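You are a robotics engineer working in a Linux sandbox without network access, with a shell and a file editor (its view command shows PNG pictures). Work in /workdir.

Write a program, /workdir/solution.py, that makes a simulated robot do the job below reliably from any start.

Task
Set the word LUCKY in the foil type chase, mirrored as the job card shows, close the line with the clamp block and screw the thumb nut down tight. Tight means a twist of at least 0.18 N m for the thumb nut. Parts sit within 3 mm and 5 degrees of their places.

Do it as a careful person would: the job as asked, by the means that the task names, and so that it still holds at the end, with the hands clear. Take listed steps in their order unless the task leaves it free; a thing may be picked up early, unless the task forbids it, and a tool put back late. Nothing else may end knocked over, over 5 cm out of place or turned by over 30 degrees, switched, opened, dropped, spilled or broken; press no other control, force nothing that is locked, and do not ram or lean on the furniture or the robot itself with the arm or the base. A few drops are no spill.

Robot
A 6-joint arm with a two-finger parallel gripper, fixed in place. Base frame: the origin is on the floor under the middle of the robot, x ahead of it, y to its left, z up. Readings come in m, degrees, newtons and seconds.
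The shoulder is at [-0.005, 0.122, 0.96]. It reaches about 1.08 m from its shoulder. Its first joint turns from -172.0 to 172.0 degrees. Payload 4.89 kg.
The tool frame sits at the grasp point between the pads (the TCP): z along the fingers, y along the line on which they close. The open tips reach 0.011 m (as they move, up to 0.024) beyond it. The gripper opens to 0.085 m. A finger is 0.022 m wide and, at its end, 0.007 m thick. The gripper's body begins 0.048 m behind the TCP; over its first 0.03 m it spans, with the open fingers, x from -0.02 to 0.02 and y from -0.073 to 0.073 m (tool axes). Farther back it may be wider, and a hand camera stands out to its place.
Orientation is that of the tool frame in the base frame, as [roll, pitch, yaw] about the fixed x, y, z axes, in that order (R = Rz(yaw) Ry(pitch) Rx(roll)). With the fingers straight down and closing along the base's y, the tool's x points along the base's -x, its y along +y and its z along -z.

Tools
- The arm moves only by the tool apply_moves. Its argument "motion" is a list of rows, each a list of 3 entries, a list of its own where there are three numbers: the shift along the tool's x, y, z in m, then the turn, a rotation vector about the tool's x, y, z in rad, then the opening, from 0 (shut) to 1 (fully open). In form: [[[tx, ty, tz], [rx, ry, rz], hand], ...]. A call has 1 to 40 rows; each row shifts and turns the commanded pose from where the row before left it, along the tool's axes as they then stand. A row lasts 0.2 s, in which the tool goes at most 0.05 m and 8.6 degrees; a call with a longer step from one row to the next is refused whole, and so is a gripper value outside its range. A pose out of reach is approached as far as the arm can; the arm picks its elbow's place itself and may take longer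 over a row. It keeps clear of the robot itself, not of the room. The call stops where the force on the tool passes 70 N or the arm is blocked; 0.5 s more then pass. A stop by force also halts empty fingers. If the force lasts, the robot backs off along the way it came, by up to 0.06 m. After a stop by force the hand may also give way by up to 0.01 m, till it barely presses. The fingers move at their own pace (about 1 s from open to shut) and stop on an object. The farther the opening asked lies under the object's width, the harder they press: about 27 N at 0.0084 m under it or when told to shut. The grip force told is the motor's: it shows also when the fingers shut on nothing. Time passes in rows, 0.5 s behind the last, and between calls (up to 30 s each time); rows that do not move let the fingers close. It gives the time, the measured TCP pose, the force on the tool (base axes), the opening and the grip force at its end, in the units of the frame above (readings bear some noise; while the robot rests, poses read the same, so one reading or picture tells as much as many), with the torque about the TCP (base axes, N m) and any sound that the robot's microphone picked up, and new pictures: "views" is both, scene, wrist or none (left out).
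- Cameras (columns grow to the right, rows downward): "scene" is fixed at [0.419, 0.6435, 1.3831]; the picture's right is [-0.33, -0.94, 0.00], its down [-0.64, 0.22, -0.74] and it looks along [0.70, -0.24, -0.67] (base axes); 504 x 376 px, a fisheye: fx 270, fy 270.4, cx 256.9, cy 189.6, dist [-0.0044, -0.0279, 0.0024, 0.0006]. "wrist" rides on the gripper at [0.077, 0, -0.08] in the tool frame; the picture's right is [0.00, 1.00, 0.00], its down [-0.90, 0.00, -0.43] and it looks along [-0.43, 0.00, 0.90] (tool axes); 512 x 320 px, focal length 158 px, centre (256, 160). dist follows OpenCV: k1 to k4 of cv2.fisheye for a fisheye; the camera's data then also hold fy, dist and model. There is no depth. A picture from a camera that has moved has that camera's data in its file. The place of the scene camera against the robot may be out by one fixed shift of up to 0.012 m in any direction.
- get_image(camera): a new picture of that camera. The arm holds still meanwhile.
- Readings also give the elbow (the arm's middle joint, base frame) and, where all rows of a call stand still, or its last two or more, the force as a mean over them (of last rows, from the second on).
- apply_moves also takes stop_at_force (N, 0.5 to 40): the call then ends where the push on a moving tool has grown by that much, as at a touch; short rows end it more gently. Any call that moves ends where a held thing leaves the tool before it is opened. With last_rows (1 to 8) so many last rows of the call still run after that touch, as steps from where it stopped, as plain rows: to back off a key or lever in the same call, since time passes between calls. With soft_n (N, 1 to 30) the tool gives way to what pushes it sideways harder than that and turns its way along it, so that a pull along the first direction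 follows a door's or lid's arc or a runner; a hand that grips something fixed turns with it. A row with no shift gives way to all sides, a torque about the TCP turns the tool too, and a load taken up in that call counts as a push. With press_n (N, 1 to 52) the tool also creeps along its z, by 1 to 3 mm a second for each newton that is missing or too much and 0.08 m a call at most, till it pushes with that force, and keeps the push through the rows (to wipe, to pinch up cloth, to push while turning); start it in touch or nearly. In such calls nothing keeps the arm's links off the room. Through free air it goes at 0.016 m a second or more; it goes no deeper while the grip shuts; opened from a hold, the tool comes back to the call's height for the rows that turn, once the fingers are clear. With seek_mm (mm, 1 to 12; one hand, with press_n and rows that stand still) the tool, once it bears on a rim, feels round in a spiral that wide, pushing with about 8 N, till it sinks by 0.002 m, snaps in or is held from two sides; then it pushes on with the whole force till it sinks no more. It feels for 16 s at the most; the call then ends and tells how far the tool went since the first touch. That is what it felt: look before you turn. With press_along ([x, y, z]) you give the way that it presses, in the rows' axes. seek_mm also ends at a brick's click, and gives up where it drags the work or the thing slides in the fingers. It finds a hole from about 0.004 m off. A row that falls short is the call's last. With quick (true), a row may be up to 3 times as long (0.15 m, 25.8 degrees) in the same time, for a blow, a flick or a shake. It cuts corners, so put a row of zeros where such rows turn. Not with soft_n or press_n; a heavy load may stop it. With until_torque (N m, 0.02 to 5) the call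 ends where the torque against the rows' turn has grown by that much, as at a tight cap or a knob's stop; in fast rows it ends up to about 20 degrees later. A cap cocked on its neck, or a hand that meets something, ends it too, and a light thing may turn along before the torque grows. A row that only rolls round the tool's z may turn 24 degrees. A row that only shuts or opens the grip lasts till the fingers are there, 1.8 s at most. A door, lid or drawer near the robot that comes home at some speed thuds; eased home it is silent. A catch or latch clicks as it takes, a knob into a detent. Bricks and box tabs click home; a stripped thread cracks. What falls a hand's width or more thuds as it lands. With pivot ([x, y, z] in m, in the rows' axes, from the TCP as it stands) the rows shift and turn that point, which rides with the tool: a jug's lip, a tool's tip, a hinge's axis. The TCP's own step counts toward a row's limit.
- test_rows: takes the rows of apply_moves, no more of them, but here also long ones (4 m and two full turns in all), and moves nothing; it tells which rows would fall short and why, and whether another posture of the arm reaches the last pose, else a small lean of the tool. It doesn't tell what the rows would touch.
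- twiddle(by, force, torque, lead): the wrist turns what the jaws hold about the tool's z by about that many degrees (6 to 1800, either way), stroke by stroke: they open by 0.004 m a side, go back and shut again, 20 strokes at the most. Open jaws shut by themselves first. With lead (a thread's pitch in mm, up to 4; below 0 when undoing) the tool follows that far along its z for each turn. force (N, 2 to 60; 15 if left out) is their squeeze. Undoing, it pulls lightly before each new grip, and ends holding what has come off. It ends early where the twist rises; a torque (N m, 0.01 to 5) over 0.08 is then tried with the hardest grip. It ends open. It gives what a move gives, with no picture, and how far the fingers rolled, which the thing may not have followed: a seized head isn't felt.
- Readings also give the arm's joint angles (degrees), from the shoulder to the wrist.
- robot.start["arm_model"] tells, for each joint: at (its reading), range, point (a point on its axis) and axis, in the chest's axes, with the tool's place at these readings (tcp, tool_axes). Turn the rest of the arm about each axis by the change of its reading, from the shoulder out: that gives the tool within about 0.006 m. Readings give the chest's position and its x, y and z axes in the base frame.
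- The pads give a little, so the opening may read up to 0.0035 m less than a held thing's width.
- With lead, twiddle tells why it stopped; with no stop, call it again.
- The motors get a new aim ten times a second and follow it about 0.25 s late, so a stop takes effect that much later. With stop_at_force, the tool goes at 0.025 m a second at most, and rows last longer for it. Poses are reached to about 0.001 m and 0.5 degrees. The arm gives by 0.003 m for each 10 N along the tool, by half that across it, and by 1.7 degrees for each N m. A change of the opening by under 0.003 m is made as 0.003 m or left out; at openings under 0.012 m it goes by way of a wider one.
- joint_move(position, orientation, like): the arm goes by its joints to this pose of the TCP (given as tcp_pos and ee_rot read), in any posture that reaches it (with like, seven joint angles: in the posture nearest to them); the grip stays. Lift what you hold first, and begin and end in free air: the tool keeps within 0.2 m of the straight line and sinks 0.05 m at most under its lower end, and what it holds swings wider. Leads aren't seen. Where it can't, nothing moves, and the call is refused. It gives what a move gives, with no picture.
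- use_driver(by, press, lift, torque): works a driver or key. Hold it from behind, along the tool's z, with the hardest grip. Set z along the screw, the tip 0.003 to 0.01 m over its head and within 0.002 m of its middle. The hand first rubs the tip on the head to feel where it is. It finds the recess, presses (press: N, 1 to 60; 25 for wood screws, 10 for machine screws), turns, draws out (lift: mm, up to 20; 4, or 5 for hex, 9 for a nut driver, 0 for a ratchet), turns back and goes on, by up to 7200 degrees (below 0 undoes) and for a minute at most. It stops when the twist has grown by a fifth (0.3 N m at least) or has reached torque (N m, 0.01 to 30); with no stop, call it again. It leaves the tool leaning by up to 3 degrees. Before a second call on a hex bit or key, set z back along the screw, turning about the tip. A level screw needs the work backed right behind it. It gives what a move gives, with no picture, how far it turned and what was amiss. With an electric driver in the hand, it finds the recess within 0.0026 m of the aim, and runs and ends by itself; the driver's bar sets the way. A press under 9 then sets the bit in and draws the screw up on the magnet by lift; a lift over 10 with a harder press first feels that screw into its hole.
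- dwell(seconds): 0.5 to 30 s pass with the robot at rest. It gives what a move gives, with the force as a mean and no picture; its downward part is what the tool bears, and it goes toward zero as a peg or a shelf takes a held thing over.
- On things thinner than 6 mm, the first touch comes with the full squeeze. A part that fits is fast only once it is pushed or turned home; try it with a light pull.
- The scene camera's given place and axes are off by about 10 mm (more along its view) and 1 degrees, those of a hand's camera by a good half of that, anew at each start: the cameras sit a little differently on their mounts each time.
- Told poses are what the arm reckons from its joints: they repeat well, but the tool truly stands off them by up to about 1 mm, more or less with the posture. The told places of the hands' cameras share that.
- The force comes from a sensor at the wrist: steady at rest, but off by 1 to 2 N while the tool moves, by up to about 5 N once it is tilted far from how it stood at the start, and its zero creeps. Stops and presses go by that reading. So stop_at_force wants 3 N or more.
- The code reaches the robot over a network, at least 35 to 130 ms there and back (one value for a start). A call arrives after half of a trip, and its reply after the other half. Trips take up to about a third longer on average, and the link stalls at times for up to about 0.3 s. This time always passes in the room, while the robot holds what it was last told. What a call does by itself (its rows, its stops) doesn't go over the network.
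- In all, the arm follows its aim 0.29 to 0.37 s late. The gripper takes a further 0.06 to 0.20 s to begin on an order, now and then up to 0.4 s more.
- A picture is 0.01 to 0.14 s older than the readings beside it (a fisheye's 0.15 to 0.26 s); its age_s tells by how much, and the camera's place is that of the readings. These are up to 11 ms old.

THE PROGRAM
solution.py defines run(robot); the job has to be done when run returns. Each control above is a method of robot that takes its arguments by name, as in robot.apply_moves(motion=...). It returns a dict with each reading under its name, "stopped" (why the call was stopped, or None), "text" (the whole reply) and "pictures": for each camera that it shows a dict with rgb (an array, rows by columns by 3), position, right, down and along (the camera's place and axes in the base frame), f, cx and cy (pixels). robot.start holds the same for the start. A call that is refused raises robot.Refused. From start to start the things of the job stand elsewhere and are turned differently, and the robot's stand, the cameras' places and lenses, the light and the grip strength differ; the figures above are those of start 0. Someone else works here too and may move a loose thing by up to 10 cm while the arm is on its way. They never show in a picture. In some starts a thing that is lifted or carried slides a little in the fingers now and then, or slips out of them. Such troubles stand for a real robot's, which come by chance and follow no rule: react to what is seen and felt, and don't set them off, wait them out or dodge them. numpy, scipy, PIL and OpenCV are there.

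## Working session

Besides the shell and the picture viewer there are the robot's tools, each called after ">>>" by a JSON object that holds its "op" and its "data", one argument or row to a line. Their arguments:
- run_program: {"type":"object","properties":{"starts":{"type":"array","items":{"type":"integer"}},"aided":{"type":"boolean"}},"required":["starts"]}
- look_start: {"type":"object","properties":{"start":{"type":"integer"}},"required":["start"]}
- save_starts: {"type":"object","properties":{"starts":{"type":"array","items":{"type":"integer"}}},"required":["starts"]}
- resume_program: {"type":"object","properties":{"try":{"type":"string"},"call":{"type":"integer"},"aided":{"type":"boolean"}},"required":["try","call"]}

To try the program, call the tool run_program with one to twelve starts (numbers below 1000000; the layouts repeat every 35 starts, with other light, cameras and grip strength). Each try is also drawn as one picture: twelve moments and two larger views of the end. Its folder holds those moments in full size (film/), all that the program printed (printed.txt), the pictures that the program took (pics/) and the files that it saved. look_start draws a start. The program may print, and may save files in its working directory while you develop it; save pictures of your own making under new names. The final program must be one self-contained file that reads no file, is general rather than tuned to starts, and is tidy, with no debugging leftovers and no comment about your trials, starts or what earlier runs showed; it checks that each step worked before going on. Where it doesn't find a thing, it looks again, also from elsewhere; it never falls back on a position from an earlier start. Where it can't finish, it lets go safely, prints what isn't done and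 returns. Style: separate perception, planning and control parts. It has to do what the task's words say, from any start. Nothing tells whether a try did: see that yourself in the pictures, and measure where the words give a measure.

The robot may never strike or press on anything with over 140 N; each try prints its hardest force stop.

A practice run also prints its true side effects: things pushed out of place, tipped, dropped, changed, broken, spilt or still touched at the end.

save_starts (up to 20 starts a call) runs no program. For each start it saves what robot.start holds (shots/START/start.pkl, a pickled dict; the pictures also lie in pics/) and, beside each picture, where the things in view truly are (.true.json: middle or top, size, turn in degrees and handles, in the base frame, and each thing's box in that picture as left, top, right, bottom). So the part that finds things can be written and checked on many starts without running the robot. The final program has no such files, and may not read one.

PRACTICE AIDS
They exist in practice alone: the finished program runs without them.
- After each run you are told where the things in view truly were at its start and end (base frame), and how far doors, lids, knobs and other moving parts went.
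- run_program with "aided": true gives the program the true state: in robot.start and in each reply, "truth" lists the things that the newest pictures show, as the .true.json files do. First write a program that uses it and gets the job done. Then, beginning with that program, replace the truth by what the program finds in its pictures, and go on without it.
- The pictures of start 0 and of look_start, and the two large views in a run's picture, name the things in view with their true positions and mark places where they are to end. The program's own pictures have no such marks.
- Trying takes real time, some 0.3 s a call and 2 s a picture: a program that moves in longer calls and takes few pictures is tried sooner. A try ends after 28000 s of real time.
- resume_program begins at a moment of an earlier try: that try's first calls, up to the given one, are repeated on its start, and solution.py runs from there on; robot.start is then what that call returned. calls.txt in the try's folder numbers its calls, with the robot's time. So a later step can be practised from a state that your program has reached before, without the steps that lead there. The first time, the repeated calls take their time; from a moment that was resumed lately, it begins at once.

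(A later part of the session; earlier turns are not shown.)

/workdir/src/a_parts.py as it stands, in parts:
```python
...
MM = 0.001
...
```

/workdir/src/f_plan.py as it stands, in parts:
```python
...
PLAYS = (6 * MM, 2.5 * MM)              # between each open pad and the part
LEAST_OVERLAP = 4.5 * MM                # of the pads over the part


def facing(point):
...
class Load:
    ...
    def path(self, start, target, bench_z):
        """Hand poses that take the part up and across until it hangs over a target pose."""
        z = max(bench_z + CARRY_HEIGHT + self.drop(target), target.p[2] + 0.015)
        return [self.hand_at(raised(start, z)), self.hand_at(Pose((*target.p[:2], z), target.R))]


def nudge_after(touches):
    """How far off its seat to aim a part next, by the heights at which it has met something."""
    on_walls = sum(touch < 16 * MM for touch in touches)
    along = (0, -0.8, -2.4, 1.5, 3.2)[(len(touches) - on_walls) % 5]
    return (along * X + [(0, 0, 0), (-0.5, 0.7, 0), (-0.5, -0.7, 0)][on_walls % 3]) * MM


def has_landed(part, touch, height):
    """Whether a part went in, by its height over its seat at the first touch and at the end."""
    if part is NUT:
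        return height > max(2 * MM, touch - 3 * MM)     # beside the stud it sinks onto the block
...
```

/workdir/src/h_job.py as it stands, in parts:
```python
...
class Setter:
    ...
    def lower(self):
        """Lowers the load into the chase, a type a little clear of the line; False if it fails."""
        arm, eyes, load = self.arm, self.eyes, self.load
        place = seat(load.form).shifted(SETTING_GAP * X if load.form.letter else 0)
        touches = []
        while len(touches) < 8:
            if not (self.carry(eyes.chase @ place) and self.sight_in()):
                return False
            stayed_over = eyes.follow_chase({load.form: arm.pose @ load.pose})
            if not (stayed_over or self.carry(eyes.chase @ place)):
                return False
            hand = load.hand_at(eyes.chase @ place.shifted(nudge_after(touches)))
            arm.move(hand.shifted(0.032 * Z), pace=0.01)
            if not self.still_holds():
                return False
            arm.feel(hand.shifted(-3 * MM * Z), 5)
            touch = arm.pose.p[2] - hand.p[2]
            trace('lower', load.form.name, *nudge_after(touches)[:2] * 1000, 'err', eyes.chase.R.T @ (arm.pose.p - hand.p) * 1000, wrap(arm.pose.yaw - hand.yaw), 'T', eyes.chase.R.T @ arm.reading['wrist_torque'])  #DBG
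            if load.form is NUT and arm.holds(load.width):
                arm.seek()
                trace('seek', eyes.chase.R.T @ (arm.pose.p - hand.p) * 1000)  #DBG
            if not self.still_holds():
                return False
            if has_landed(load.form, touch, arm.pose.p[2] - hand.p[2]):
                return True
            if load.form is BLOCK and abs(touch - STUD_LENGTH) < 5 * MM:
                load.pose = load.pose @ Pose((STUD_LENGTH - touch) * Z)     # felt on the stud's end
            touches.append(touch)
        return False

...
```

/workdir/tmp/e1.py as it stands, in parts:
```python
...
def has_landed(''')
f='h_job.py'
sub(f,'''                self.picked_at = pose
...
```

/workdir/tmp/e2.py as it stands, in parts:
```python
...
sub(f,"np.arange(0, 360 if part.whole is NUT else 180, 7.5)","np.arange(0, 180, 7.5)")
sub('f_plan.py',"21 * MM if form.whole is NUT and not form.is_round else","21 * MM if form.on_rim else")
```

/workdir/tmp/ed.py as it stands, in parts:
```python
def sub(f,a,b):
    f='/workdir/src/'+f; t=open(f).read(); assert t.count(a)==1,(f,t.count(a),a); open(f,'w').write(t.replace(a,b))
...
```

View /workdir/tmp/s3015.png

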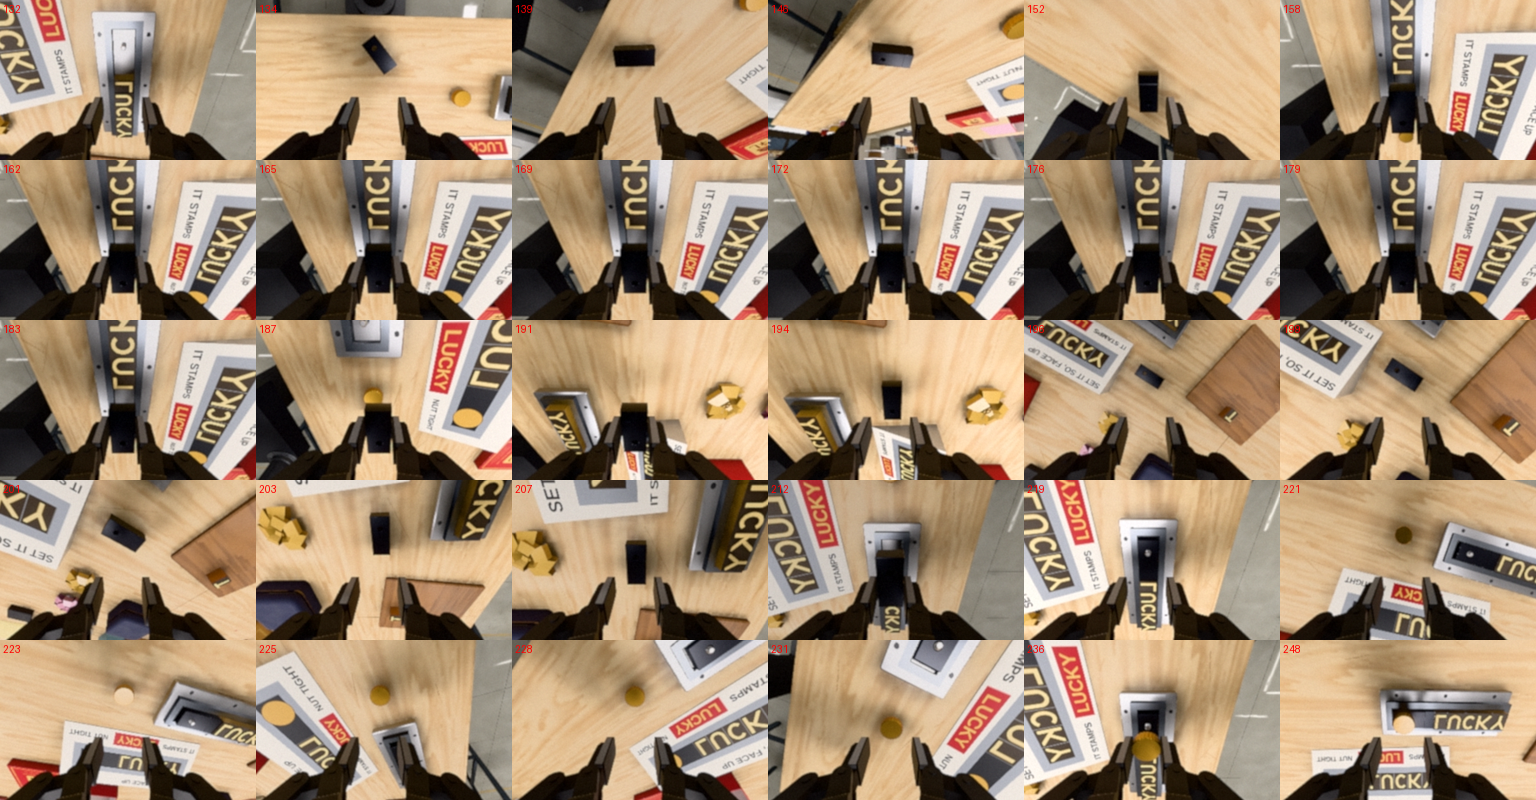

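View /workdir/tmp/s3017.png

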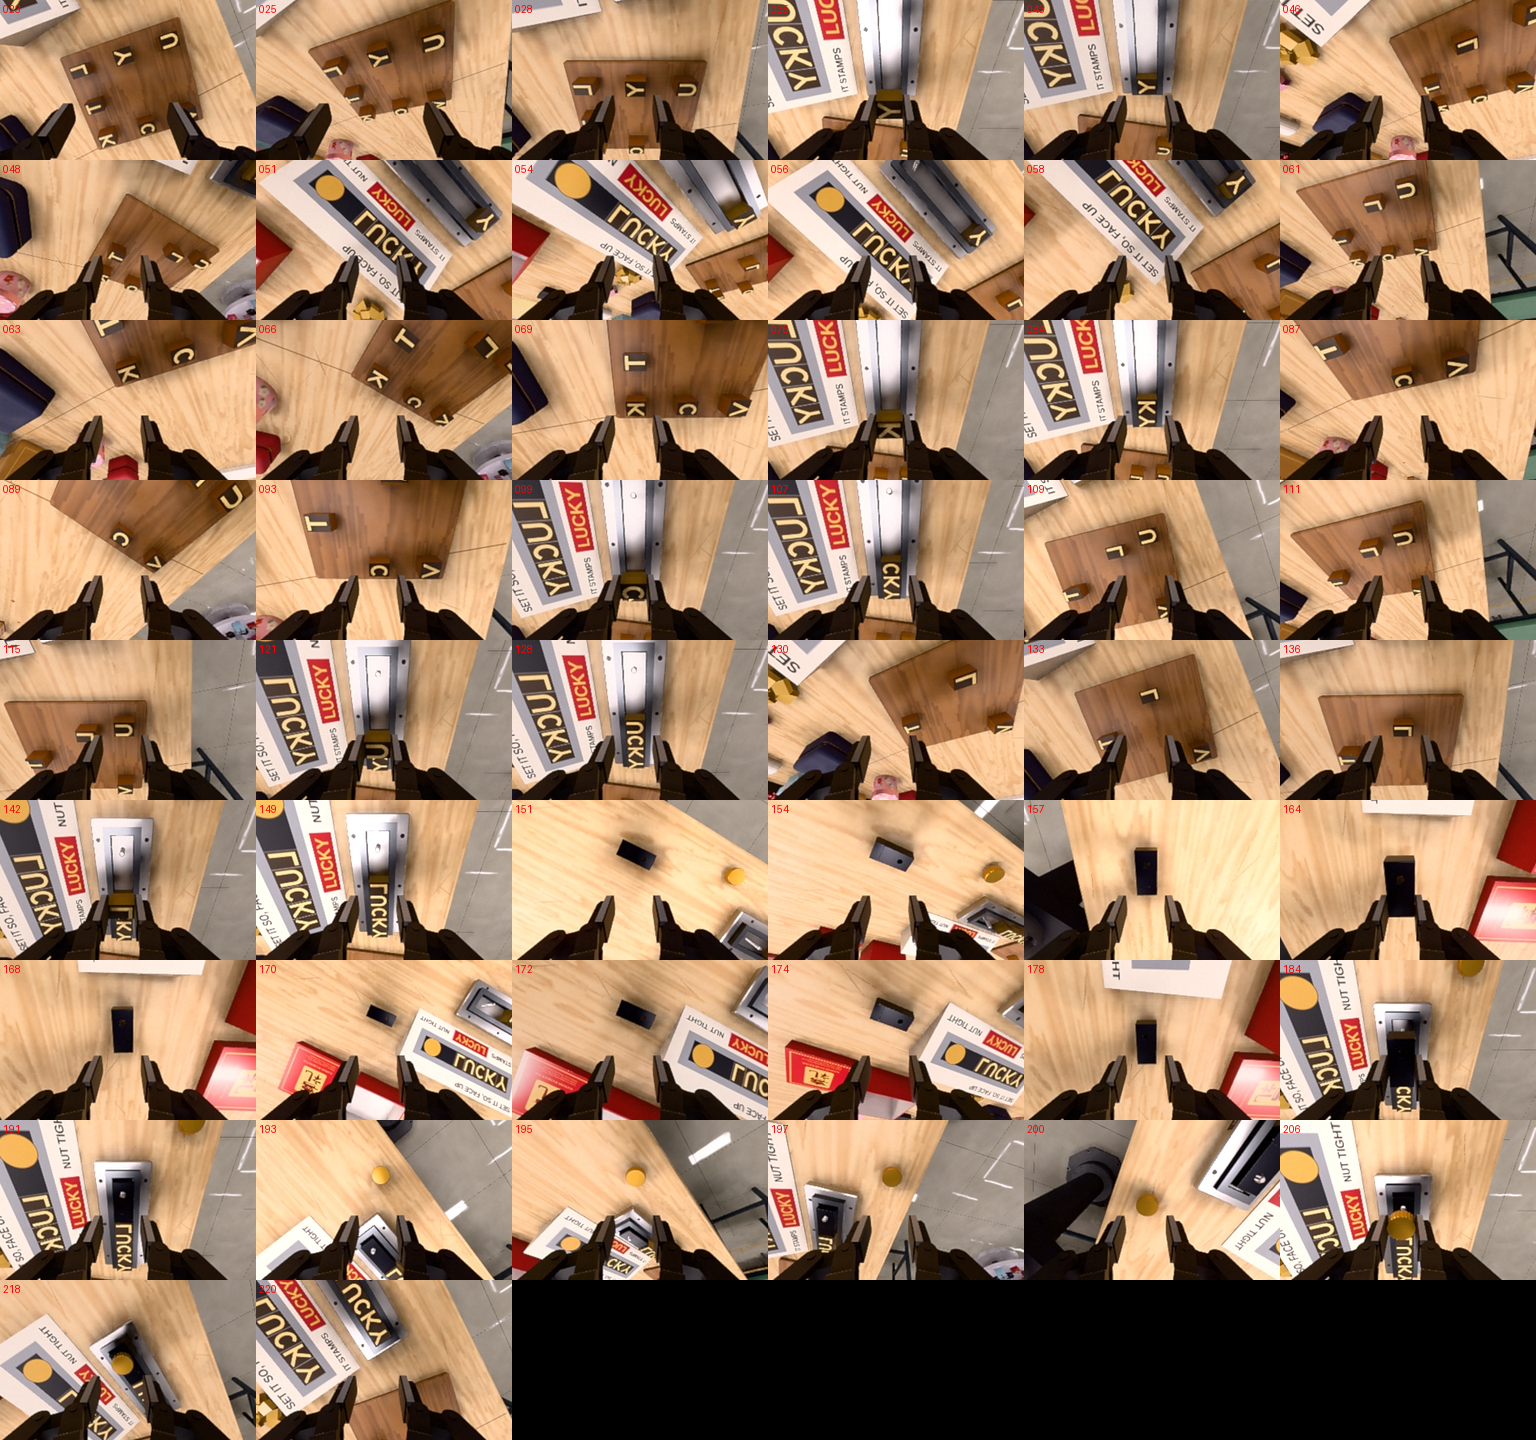

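View /workdir/tmp/s3020.png

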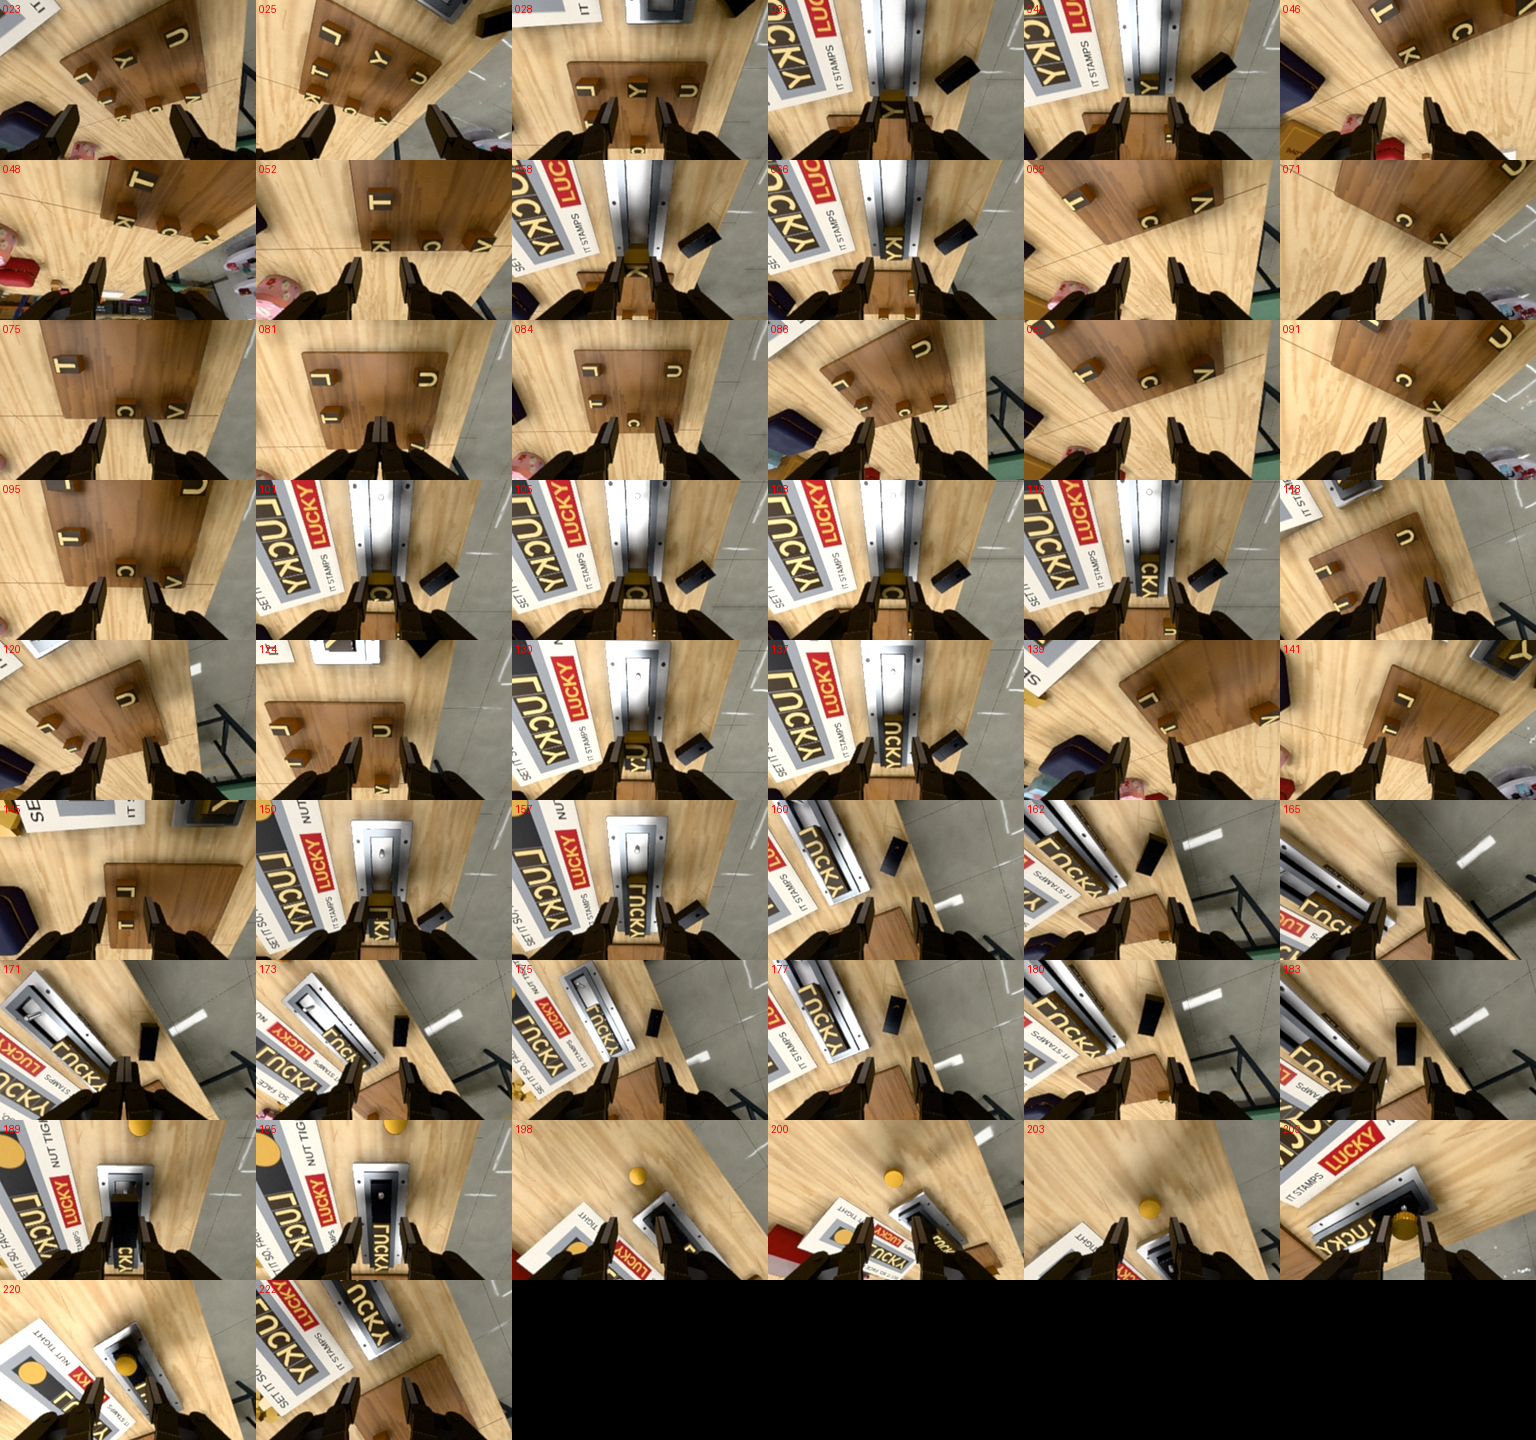

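View /workdir/tmp/s3021.png

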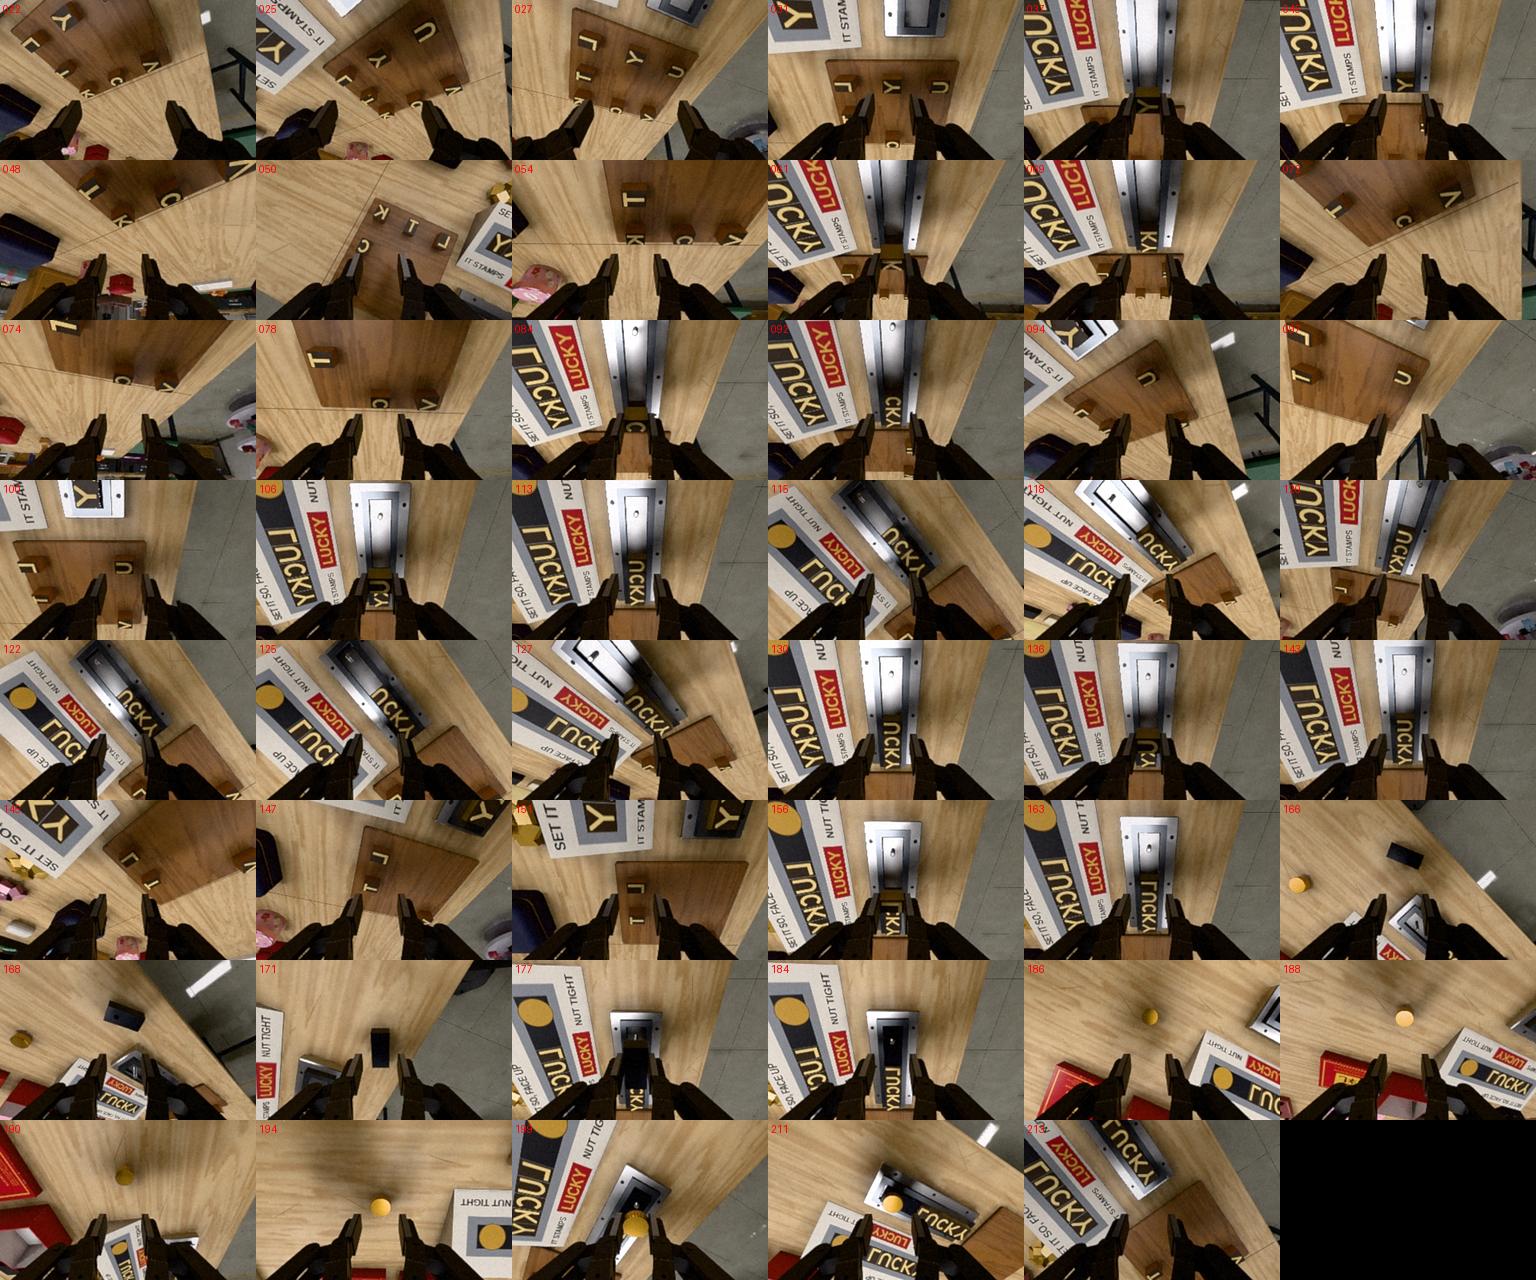

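```bash
cd /workdir && cp solution.py tmp/final_036.py && python build.py dev && cat build.py && cat lg.sh
```

```text
1855 lines
import sys, glob
mode=sys.argv[1]; extra=sys.argv[2:]
files=sorted(glob.glob('src/[a-y]_*.py'))+extra
text='\n'.join(open(f).read() for f in files)
if mode=='final': text=''.join(l for l in text.splitlines(True) if not l.rstrip().endswith('#DBG'))
else: text+='\n'+open('src/z_debug.py').read()
compile(text,'solution.py','exec'); open('solution.py','w').write(text); print(len(text.splitlines()),'lines')
#!/bin/bash
# lg.sh RUN_start  : traces only (plus stops)
grep -v '^   #[0-9]* test_rows' runs/$1/log.txt | grep -Ev '^   #.* op [0-9.]+ *(PIC[0-9]+)? *(FSTOP)? *$' | sed -E 's/array//g; s/np.float64//g; s/^   (#[0-9]+ [a-z]+) .* op /   \1 op /; s/ +/ /g' | cut -c1-${2:-170}
```

>>> {"op": "run_program", "data": {
  "starts": [3015,3017,3021]
}}

```text
start 3015: the program ran to its end; ended at 468 s after 183 calls; force stops 0; side effects: none; picture: runs/037_start3015/film.png
truly, at the start (base frame, m): letter y type middle [0.569, -0.485, 0.872], turned 172.0 degrees; letter k type middle [0.671, -0.564, 0.872], turned 172.0 degrees; letter c type middle [0.68, -0.501, 0.872], turned 172.0 degrees; letter u type middle [0.578, -0.422, 0.872], turned 172.0 degrees; letter l type middle [0.56, -0.549, 0.872], turned 172.0 degrees; clamp block middle [0.068, -0.411, 0.859], turned 128.0 degrees; thumb nut middle [0.202, -0.477, 0.858], turned -140.0 degrees
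truly, at the end (base frame, m): letter y type middle [0.426, -0.475, 0.878], turned -180.0 degrees; letter k type middle [0.404, -0.475, 0.878], turned -180.0 degrees; letter c type middle [0.384, -0.475, 0.878], turned -180.0 degrees; letter u type middle [0.365, -0.475, 0.878], turned -180.0 degrees; letter l type middle [0.346, -0.475, 0.878], turned -180.0 degrees; clamp block middle [0.309, -0.475, 0.875], turned -180.0 degrees; thumb nut middle [0.297, -0.475, 0.893], turned 15.0 degrees; type chase middle [0.355, -0.475, 0.87], turned -180.0 degrees; job card middle [0.253, -0.605, 0.875], turned -177.0 degrees; star bow middle [0.43, -0.71, 0.862], turned 0.0 degrees; gift box middle [0.2, -0.77, 0.878], turned 180.0 degrees; letter t type middle [0.616, -0.556, 0.872], turned 172.0 degrees; type board middle [0.624, -0.493, 0.855], turned 172.0 degrees; star bow middle [0.43, -0.8, 0.862], turned 0.0 degrees; gift box lid middle [0.06, -0.77, 0.86], turned 180.0 degrees; letter v type middle [0.689, -0.437, 0.872], turned 172.0 degrees
truly, parts that move: jewel case lid turns from 0 (shut) to 98 (open) degrees: -0 at the start, -0 to -0 on the way, -0 at the end; ring case lid turns from 0 (shut) to 98 (open) degrees: -0 at the start, -0 to -0 on the way, -0 at the end; ribbon winder reel table turns from 0 (shut) to 360 (open) degrees: 0 at the start, 0 to 0 on the way, 0 at the end
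Done: the word is set, the line closed and the nut tight.

start 3017: the program ran to its end; ended at 474 s after 186 calls; force stops 0; side effects: none; picture: runs/037_start3017/film.png
truly, at the start (base frame, m): letter y type middle [0.782, 0.202, 0.872], turned -146.0 degrees; letter k type middle [0.911, 0.21, 0.872], turned -146.0 degrees; letter c type middle [0.875, 0.264, 0.872], turned -146.0 degrees; letter u type middle [0.746, 0.255, 0.872], turned -146.0 degrees; letter l type middle [0.817, 0.148, 0.872], turned -146.0 degrees; clamp block middle [0.393, -0.092, 0.859], turned 48.0 degrees; thumb nut middle [0.469, 0.05, 0.858], turned 175.0 degrees; gift box lid middle [0.622, -0.325, 0.86], turned -135.0 degrees; gift box middle [0.721, -0.226, 0.878], turned -135.0 degrees; job card middle [0.679, -0.01, 0.875], turned -134.0 degrees; ribbon winder reel table middle [0.435, -0.513, 0.87], turned to 0.0 degrees (shut 0.0, open 360.0)
truly, at the end (base frame, m): letter y type middle [0.672, 0.142, 0.878], turned -135.0 degrees; letter k type middle [0.657, 0.127, 0.878], turned -135.0 degrees; letter c type middle [0.643, 0.113, 0.878], turned -135.0 degrees; letter u type middle [0.629, 0.099, 0.878], turned -135.0 degrees; letter l type middle [0.616, 0.086, 0.878], turned -135.0 degrees; clamp block middle [0.59, 0.059, 0.875], turned -135.0 degrees; thumb nut middle [0.581, 0.051, 0.893], turned -22.0 degrees; type chase middle [0.622, 0.092, 0.87], turned -135.0 degrees; letter t type middle [0.864, 0.179, 0.872], turned -146.0 degrees; type board middle [0.828, 0.233, 0.855], turned -146.0 degrees; job card middle [0.679, -0.01, 0.875], turned -134.0 degrees; letter v type middle [0.84, 0.317, 0.872], turned -146.0 degrees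; star bow middle [0.841, -0.021, 0.862], turned 45.0 degrees; jewel case lid middle [0.99, 0.042, 0.889], turned to -0.0 degrees (shut 0.0, open 98.0); jewel case middle [0.99, 0.042, 0.864], turned -135.0 degrees; star bow middle [0.905, -0.085, 0.862], turned 45.0 degrees
truly, parts that move: ribbon winder reel table turns from 0 (shut) to 360 (open) degrees: 0 at the start, 0 to 0 on the way, 0 at the end; jewel case lid turns from 0 (shut) to 98 (open) degrees: -0 at the start, -0 to -0 on the way, -0 at the end; ring case lid turns from 0 (shut) to 98 (open) degrees: -0 at the start, -0 to -0 on the way, -0 at the end
Done: the word is set, the line closed and the nut tight.

start 3021: the program ran to its end; ended at 408 s after 152 calls; force stops 0; side effects: none; picture: runs/037_start3021/film.png
truly, at the start (base frame, m): letter y type middle [0.858, 0.147, 0.872], turned -135.0 degrees; letter k type middle [0.982, 0.182, 0.872], turned -135.0 degrees; letter c type middle [0.937, 0.227, 0.872], turned -135.0 degrees; letter u type middle [0.813, 0.192, 0.872], turned -135.0 degrees; clamp block middle [0.572, -0.004, 0.859], turned -113.0 degrees; thumb nut middle [0.619, -0.185, 0.858], turned -89.0 degrees; ribbon reel middle [0.318, -0.46, 0.864], turned 82.0 degrees; ribbon winder reel table middle [0.541, -0.548, 0.87], turned to 0.0 degrees (shut 0.0, open 360.0); gift box lid middle [0.728, -0.361, 0.86], turned -135.0 degrees
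truly, at the end (base frame, m): letter y type middle [0.779, 0.107, 0.878], turned -135.0 degrees; letter k type middle [0.763, 0.091, 0.878], turned -135.0 degrees; letter c type middle [0.749, 0.077, 0.878], turned -135.0 degrees; letter u type middle [0.736, 0.064, 0.878], turned -135.0 degrees; letter l type middle [0.722, 0.051, 0.878], turned -135.0 degrees; clamp block middle [0.696, 0.024, 0.875], turned -135.0 degrees; thumb nut middle [0.687, 0.015, 0.893], turned -16.0 degrees; type chase middle [0.728, 0.057, 0.87], turned -135.0 degrees; job card middle [0.803, -0.046, 0.875], turned -135.0 degrees; star bow middle [0.948, -0.057, 0.862], turned 45.0 degrees; type board middle [0.898, 0.187, 0.855], turned -135.0 degrees; letter t type middle [0.943, 0.142, 0.872], turned -135.0 degrees; gift box middle [0.827, -0.262, 0.878], turned -135.0 degrees; letter v type middle [0.891, 0.272, 0.872], turned -135.0 degrees; star bow middle [1.011, -0.12, 0.862], turned 45.0 degrees; gift box lid middle [0.728, -0.361, 0.86], turned -135.0 degrees
truly, parts that move: ribbon winder reel table turns from 0 (shut) to 360 (open) degrees: 0 at the start, 0 to 0 on the way, 0 at the end; jewel case lid turns from 0 (shut) to 98 (open) degrees: -0 at the start, -0 to -0 on the way, -0 at the end
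Done: the word is set, the line closed and the nut tight.
```

```bash
cd /workdir && ./lg.sh 037_start3015 150 | sed -n '/clamp block/,$p' | head -70; echo ------; ./lg.sh 037_start3017 150 | sed -n '/clamp block/,$p' | head -40
```

```text
sightings clamp block [(([ 70., -413., 861.]), 0, 0.71), (([ 127., -330., 861.]), 0, 0.42), (([ 153., -336., 874.]), 0, 0.3)]
sightings clamp block [(([ 70., -413., 861.]), 0, 0.79), (([ 91., -333., 874.]), 0, 0.48), (([ 53., -320., 861.]), 0, 0.33)]
sightings clamp block [(([ 69., -411., 861.]), 0, 0.77), (([ 19., -339., 861.]), 0, 0.23), (([ 105., -342., 887.]), 0, 0.23)]
 solve [56. 25. 19.] 0 [ 69.35 -411.83 860.56] 128.8 ground -2.386 tilt 0.0 0.781
sightings clamp block [(([ 70., -411., 861.]), 0, 0.75), (([ 59., -397., 861.]), 0, 0.18), (([ 82., -426., 861.]), 0, 0.17)]
 solve [56. 25. 19.] 0 [ 69.48 -411.81 860.56] 128.7 ground -1.961 tilt 0.0 0.749
hole 1.797
plan clamp block 0 [ 69.48 -411.81 860.56] 0 seat [-10. 0. 26.4] -180.0 0.0 0.037
track clamp block [ 0.97 -0.03 0. ] 0.11 0.705
pick -0.561
lift 0.178 [-0.4, -0.4, -1.3]
inhand clamp block [ 1.13 0.89 -0. ] [0. 2.73 0. ] 0.594
follow [ 0.77 -0.07 0. ] -0.096 0.657
lower clamp block 0.0 0.0 err [-0.18 -0.23 1.18] 0.285 T [-0.01 0.06 0.02]
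push 0.934 [ 0.8 0.7 -0.9]
seated clamp block [0.06 0.13 0. ] 0.545 0.699
sightings thumb nut [(([ 204., -477., 859.]), 0, 1.13), (([ 249., -622., 859.]), 0, 0.42), (([ 175., -609., 872.]), 0, 0.27)]
sightings thumb nut [(([ 204., -478., 859.]), 0, 0.71), (([ 247., -616., 859.]), 0, 0.35), (([ 242., -565., 859.]), 0, 0.31)]
sightings thumb nut [(([ 204., -477., 859.]), 0, 0.53), (([ 232., -532., 885.]), 0, 0.42), (([ 222., -549., 872.]), 0, 0.31)]
 solve [28. 28. 16.] 0 [ 204.34 -480.47 861.53] -151.1 ground -3.129 tilt 22.968 0.672
sightings thumb nut [(([ 204., -477., 859.]), 0, 0.84), (([ 229., -482., 872.]), 0, 0.09), (([ 211., -546., 885.]), 0, 0.07)]
 solve [28. 28. 16.] 0 [ 203.64 -477.35 859.06] -65.2 ground -1.45 tilt 0.0 0.685
plan thumb nut 0 [ 203.64 -477.35 859.06] 0 seat [ 0. 0. 20.8] 0.0 0.0 0.04
track thumb nut [-0.43 0.22 0. ] 0.0 0.879
pick -0.057
lift 0.011 [-0.6, -0.3, -0.1]
inhand thumb nut [-2.36 -0.14 0. ] [0. 0. 0.] 0.685
follow [-0.32 -0.21 0. ] 0.002 0.716
lower thumb nut 0.0 0.0 err [-0.31 0.15 5.1 ] -0.016 T [ 0.01 -0. 0. ]
 #176 apply op 26.8 the tool went since the first touch: [0.0, -0.0001, -0.0002] stopped in row 5: it sank and bears again, or is held from two sides;
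seek [-0.31 0.25 4.9 ]
 #177 twidd op 41.2 fingers rolled: 720.0 strokes: 5
 #178 twidd op 40.8 fingers rolled: 720.0 strokes: 5
 #179 twidd op 40.8 fingers rolled: 432.0 strokes: 5 stopped: the twist at the wrist rose to the torque asked for
screw 1872.0 True [ 296.4 -475.5 918.2]
follow [-0.07 0.4 0. ] -0.089 0.748
seated thumb nut [0.26 0.07 0. ] 3.132 0.762
follow [0. 0. 0.] -0.0 0.748
seated letter Y [ 0.23 -0.15 0. ] 0.73 0.993
follow [-0. -0. 0.] -0.0 0.748
seated letter K [0.54 0.54 0. ] -0.475 0.979
follow [0. 0. 0.] 0.0 0.748
seated letter C [0.73 0.59 0. ] 0.541 1.014
follow [0. 0. 0.] -0.0 0.748
seated letter U [0.6 0.47 0. ] -0.009 1.04
follow [-0. -0. 0.] -0.0 0.748
seated letter L [0.71 0.24 0. ] 0.388 1.012
PRINT Done: the word is set, the line closed and the nut tight.
cpu 37.773
------
sightings clamp block [(([393., -94., 859.]), 0, 0.98), (([653., -37., 885.]), 0, 0.45), (([683., -6., 885.]), 0, 0.1)]
sightings clamp block [(([392., -93., 859.]), 0, 1.16), (([402., -83., 859.]), 0, 0.51), (([ 379., -108., 859.]), 0, 0.29)]
sightings clamp block [(([392., -93., 859.]), 0, 1.15), (([401., -83., 859.]), 0, 0.5), (([ 380., -107., 859.]), 0, 0.34)]
 solve [56. 25. 19.] 0 [392.23 -93.18 858.81] 48.1 ground -0.635 tilt 0.0 1.15
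hole 2.373
plan clamp block 0 [392.23 -93.18 858.81] 0 seat [-10. 0. 26.4] 0.0 0.0 0.037
track clamp block [-0.15 -0.05 0. ] 0.113 1.204
pick -0.007
lift -0.301 [0.3, 0.0, -1.6]
inhand clamp block [2.67 0.4 0. ] [0. 0. 0.] 1.022
follow [ 0.07 -0.27 0. ] 0.094 0.745
lower clamp block 0.0 0.0 err [-0.07 0.38 9.62] 0.1 T [-0.09 -0.02 0. ]
inhand clamp block [ 0.41 0.08 -0. ] [ 0. 1.33 -0. ] 1.042
follow [ 0.16 -0.09 0. ] -0.191 0.774
lower clamp block -0.5 0.7 err [ 0.13 0.02 24.62] -0.112 T [-0.04 0.01 0. ]
inhand clamp block [-0.36 -0.13 0.01] [ 0. -0. 0.] 1.03
follow [-0.17 -0.01 0. ] 0.054 0.77
lower clamp block -1.3 0.7 err [-0.25 -0.01 25.1 ] -0.071 T [-0.01 -0.03 0.01]
inhand clamp block [-0.47 -0.13 0.01] [-0. -1.27 -0. ] 1.045
follow [-0.01 0.38 0. ] -0.08 0.776
lower clamp block -2.9 0.7 err [-0.06 -0.78 23.67] 0.017 T [-0.08 0.01 0.01]
inhand clamp block [ 0.29 -0.09 -0. ] [ 0. 0. -0.] 1.044
follow [-0.13 -0.06 0. ] 0.134 0.727
lower clamp block 1.0 0.7 err [-0.07 0.06 24. ] -0.218 T [-0.04 -0.06 0.01]
inhand clamp block [ 0.38 0.37 -0. ] [ 0. -0. 0.] 1.069
follow [ 0.09 -0.01 0. ] -0.089 0.748
lower clamp block 2.7 0.7 err [-0.28 0.25 24.9 ] -0.028 T [-0.06 0.02 0.01]
inhand clamp block [-0.04 -0.38 0. ] [-0. 0. -0.] 1.034
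follow [ 0.51 -0. 0. ] 0.019 0.681
lower clamp block -0.5 0.7 err [-0.18 -0.36 0.5 ] -0.048 T [-0.06 0.04 -0.01]
push 0.178 [ 0.78 0.78 -2. ]
seated clamp block [-0.72 -0.81 0. ] -0.541 0.717
sightings thumb nut [(([469., 43., 870.]), 0, 1.02), (([622., -68., 870.]), 0, 0.41), (([670., -21., 883.]), 0, 0.41)]
sightings thumb nut [(([467., 49., 857.]), 0, 0.79), (([347., 2., 870.]), 0, 0.27), (([517., 169., 883.]), 0, 0.01)]
sightings thumb nut [(([468., 49., 857.]), 0, 1.15), (([425., 92., 870.]), 0, 0.18), (([513., 34., 870.]), 0, 0.16)]
 solve [28. 28. 16.] 0 [467.97 49.26 857.31] -31.1 ground 1.693 tilt 0.0 0.91
plan thumb nut 0 [467.97 49.26 857.31] 0 seat [ 0. 0. 20.8] 0.0 0.0 0.04
track thumb nut [-0.08 -0.19 0. ] 0.0 1.065
pick -0.006
lift 0.097 [0.5, -0.4, -0.6]
```

```bash
cd /workdir && for f in $(ls -d runs/0[2-3]*/ | sort); do [ -f $f/log.txt ] || continue; n=$(grep -c "^ *lower clamp block" $f/log.txt); [ $n -gt 0 ] && echo "$(basename $f) $n"; done > tmp/blk.txt; awk '{print $2}' tmp/blk.txt | sort -n | uniq -c; for r in $(awk '$2>1{print $1}' tmp/blk.txt); do echo "== $r"; ./lg.sh $r 110 | grep -E "^ ?(lower|inhand|plan) clamp" | sed -E 's/clamp block //; s/ T \[.*//' | tr '\n' '|' | sed 's/|lower/ => /g' | tr '|' '\n' | cut -c1-130; done | head -150
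```

```text
     58 1
      1 2
      2 3
      2 5
      2 7
      1 11
== 021_start11
plan 0 [574.03 -3.69 858.91] 0 seat [10. 0. 26.4] 0.0 0.0 0.037
inhand [-1.35 0.5 2.31] [ 0. -0.74 0. ] 0.995 =>  0 0 err [-0.2 -0.82 22.36] 0.092
inhand [-0.02 -0.09 -0. ] [ 0. -0. -0.] 0.834 =>  0 0 err [-0.07 -0.36 22.46] -0.181
inhand [-0.04 0.31 -0. ] [ 0. -0. 0.] 0.854 =>  0 0.7 err [ 0.4 -0.14 22.46] 0.102
inhand [-0.29 -0.15 -0. ] [-0. 0. -0.] 0.823 =>  0 -0.7 err [-0.23 -0.41 22.26] -0.103
inhand [ 0.19 -0.11 0. ] [-0. 0. 0.] 0.874 =>  -1.2 0 err [ 0.11 0.06 22.36] 0.133
inhand [-0.04 -0.03 -0. ] [ 0. -0. -0.] 0.906 =>  1.2 0 err [-0.09 0.08 22.16] 0.045
inhand [-0.23 -0.03 -0. ] [-0. 0. 0.] 0.915 =>  -2.4 0 err [-0.23 0.42 -2.14] 0.043
== 023_start29
plan 0 [ 429.56 -204.33 858.19] 0 seat [ 0. 0. 26.4] 0.0 0.0 0.037
inhand [ 2.78 -0.44 0. ] [-0. 1.17 0. ] 0.284 =>  0 0 err [ 0.1 0.68 24.8 ] -0.103
inhand [ 3.06 -0.33 0. ] [-0. 0.99 -0. ] 0.233 =>  0 0 err [-0.19 -0.06 24.6 ] -0.086
inhand [ 3.03 -1.1 0. ] [-0. 0.91 0. ] 0.27 =>  0 0.7 err [ 0.49 0.07 24.2 ] 0.104
inhand [ 3.32 -0.78 0. ] [ 0. 1.1 -0. ] 0.227 =>  0 -0.7 err [-0.66 -0.25 24.8 ] 0.143
inhand [ 3.5 -0.61 -0. ] [0. 0. 0.] 0.247 =>  -1.2 0 err [ 0.61 0.19 24.2 ] -0.184
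inhand [3.96 0.06 0. ] [0. 1.29 0. ] 0.239 =>  1.2 0 err [-0.29 0.12 24.8 ] -0.223
inhand [ 3.08 -0.79 -0. ] [0. 0. 0.] 0.238 =>  -2.4 0 err [ 0.39 0.18 24.6 ] 0.315
inhand [ 2.99 -1.02 -0. ] [0. 0. 0.] 0.186
plan 0 [ 548.02 -122.48 852.43] 14 move [ 0. 0. 22.6] 0.0 0.0 0.037
plan 0 [ 545.99 -122.36 854. ] 16 move [ 0. 0. 22.6] 0.0 0.0 0.037
plan 0 [ 550.02 -122.72 858.19] 0 seat [ 0. 0. 26.4] 0.0 0.0 0.037
inhand [ 2. -1.37 0. ] [-0. 1.92 -0. ] 0.262 =>  0 0 err [-0.67 0.44 9.9 ] 0.117
inhand [ 2.08 -0.29 0.01] [ 0. 2. -0.] 0.219 =>  0 0 err [-0.66 -0.34 20. ] 0.08
inhand [ 3.79 -1.44 0. ] [0. 0. 0.] 0.117
inhand [ 4.3 -1.54 -0. ] [0. 0. 0.] 0.083 =>  0 -0.7 err [ 0.58 0.15 29.4 ] -0.168
inhand [ 1.67 -1.53 0. ] [0. 0. 0.] 0.198 =>  -1.2 0 err [ 0.38 0.19 -0.3 ] 0.16
== 023_start30
plan 0 [ 589.52 -274.07 859.78] 0 seat [10. 0. 26.4] 0.0 0.0 0.037
inhand [3.18 0.97 0. ] [0. 0. 0.] 0.624 =>  0 0 err [-0.15 0.06 9.55] -0.053
inhand [ 0.01 -0.47 0. ] [-0. -0. 0.] 0.708 =>  0 0 err [0.05 0.13 9.45] 0.252
inhand [-0.06 0.02 0. ] [-0. 0. -0.] 0.688 =>  0 0.7 err [-0.24 -0.09 9.55] -0.191
inhand [ 0.22 0.23 -0. ] [-0. 0. 0.] 0.632 =>  0 -0.7 err [-0.31 0.82 8.85] -0.125
inhand [-0.06 0.24 -0. ] [ 0. -0. 0.] 0.548 =>  -1.2 0 err [-0.04 0.06 3.45] 0.174
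== 033_start2
plan 0 [ 414.12 -151.25 859.31] 0 seat [ 0. 0. 26.4] 0.0 0.0 0.037
inhand [-0.21 0.57 -0. ] [0. 0. 0.] 0.864 =>  0.0 0.0 err [0.16 0.12 9.69] -0.02
inhand [-0.23 -0.22 -0. ] [-0. 0. -0.] 0.921 =>  -0.5 0.7 err [ 0.32 -0.57 8.49] -0.016
inhand [-0.1 0.07 -0. ] [-0. -0. -0.] 0.888 =>  -0.5 -0.7 err [-0.4 0.39 0.39] -0.015
== 034_start2
plan 0 [ 414.2 -151.3 859.08] 0 seat [ 0. 0. 26.4] 0.0 0.0 0.037
inhand [-0.84 0.44 0. ] [0. 0. 0.] 0.919 =>  0.0 0.0 err [ 0.05 -0.03 9.3 ] 0.068
inhand [0.74 0.24 0. ] [ 0. 0.71 -0. ] 1.006 =>  -0.5 0.7 err [ 0.17 -0.24 23.9 ] -0.204
inhand [ 0.68 -0.08 -0.01] [0. 0. 0.] 0.916 =>  -1.3 0.7 err [ 0.65 0.19 25.4 ] 0.139
inhand [-1.18 0.03 0.01] [-0. -0. -0.] 0.907 =>  -2.9 0.7 err [ 0.51 -0.02 24.8 ] 0.207
inhand [ 0.14 0.01 -0. ] [ 0. -0. 0.] 0.908 =>  1.0 0.7 err [-0.6 -0.44 -0.5 ] 0.061
== 034_start29
plan 0 [ 429.51 -204.42 858.02] 0 seat [ 0. 0. 26.4] 0.0 0.0 0.037
inhand [ 3.22 -1.44 0. ] [-0. 1.36 -0. ] 0.235 =>  0.0 0.0 err [ 0.17 0.27 24.9 ] -0.067
inhand [ 3.62 -1.72 0. ] [0. 1.24 0. ] 0.198 =>  -0.8 0.0 err [-0.36 -0.22 24.4 ] 0.084
inhand [ 3.98 -0.26 0. ] [-0. 1.68 0. ] 0.231 =>  -2.4 0.0 err [-0.33 0.16 -0.1 ] -0.059
== 035_start2006
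plan 0 [573.03 -2.81 858.85] 0 seat [10. 0. 26.4] 0.0 0.0 0.037
inhand [0.6 0.57 0. ] [-0. 0.33 0. ] 0.896 =>  0.0 0.0 err [-0.34 -0.1 8.61] -0.067
inhand [-0.18 -0.24 0. ] [ 0. -0.1 0. ] 0.816 =>  -0.5 0.7 err [ 0.1 -0.39 0.29] 0.147
== 037_start3017
plan 0 [392.23 -93.18 858.81] 0 seat [-10. 0. 26.4] 0.0 0.0 0.037
inhand [2.67 0.4 0. ] [0. 0. 0.] 1.022 =>  0.0 0.0 err [-0.07 0.38 9.62] 0.1
inhand [ 0.41 0.08 -0. ] [ 0. 1.33 -0. ] 1.042 =>  -0.5 0.7 err [ 0.13 0.02 24.62] -0.112
inhand [-0.36 -0.13 0.01] [ 0. -0. 0.] 1.03 =>  -1.3 0.7 err [-0.25 -0.01 25.1 ] -0.071
inhand [-0.47 -0.13 0.01] [-0. -1.27 -0. ] 1.045 =>  -2.9 0.7 err [-0.06 -0.78 23.67] 0.017
inhand [ 0.29 -0.09 -0. ] [ 0. 0. -0.] 1.044 =>  1.0 0.7 err [-0.07 0.06 24. ] -0.218
inhand [ 0.38 0.37 -0. ] [ 0. -0. 0.] 1.069 =>  2.7 0.7 err [-0.28 0.25 24.9 ] -0.028
inhand [-0.04 -0.38 0. ] [-0. 0. -0.] 1.034 =>  -0.5 0.7 err [-0.18 -0.36 0.5 ] -0.048
```

```bash
cd /workdir && grep -n -A6 "def sightings(self" src/h_job.py && cat > tmp/p1.py <<'EOF'
import sys; sys.path.insert(0,'tmp')
from ed import sub
sub('f_plan.py', '''    """How far off its seat to aim a part next, by the heights at which it has met something."""
    on_walls = sum(touch < 16 * MM for touch in touches)
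    along = (0, -0.8, -2.4, 1.5, 3.2)[(len(touches) - on_walls) % 5]
    return (along * X + [(0, 0, 0), (-0.5, 0.7, 0), (-0.5, -0.7, 0)][on_walls % 3]) * MM
''', '''    """How far off its seat to aim a part next, by the heights at which it has met something.

    The search runs along the channel until the part gets down to the walls, and then across it.
    """
    high = len(list(itertools.takewhile(lambda touch: touch > 16 * MM, touches)))
    along = (0, -0.8, -2.4, 1.5, 3.2, -1.6, 0.7, 2.3)[high]
    across = ((0, 0), (-0.5, 0.7), (-0.5, -0.7), (0, 0), (-1.2, 0), (0, -0.4), (0, 0.4), (0.8, 0))
    return (along * X + (*across[len(touches) - high], 0)) * MM
''')
sub('h_job.py', 'while len(touches) < 8:', 'while len(touches) < LOWERINGS:')
sub('f_plan.py', "LEAST_OVERLAP = 4.5 * MM                # of the pads over the part\n", "LEAST_OVERLAP = 4.5 * MM                # of the pads over the part\nLOWERINGS = 8                           # of a part with one hold\n")
EOF
python tmp/p1.py
```

```text
110:    def sightings(self, view, forms, place, radius):
111-        if forms[0] is BLOCK:
112-            view = view.without(self.seated_poses())
113-        found = sightings(view, forms, place, radius, self.chase)
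114-        trace('sightings', forms[0].name, [(s.pose.p.round(3) * 1000, s.form.tipped, round(float(s.score), 2)) for s in found])  #DBG
115-        return found
116-
```

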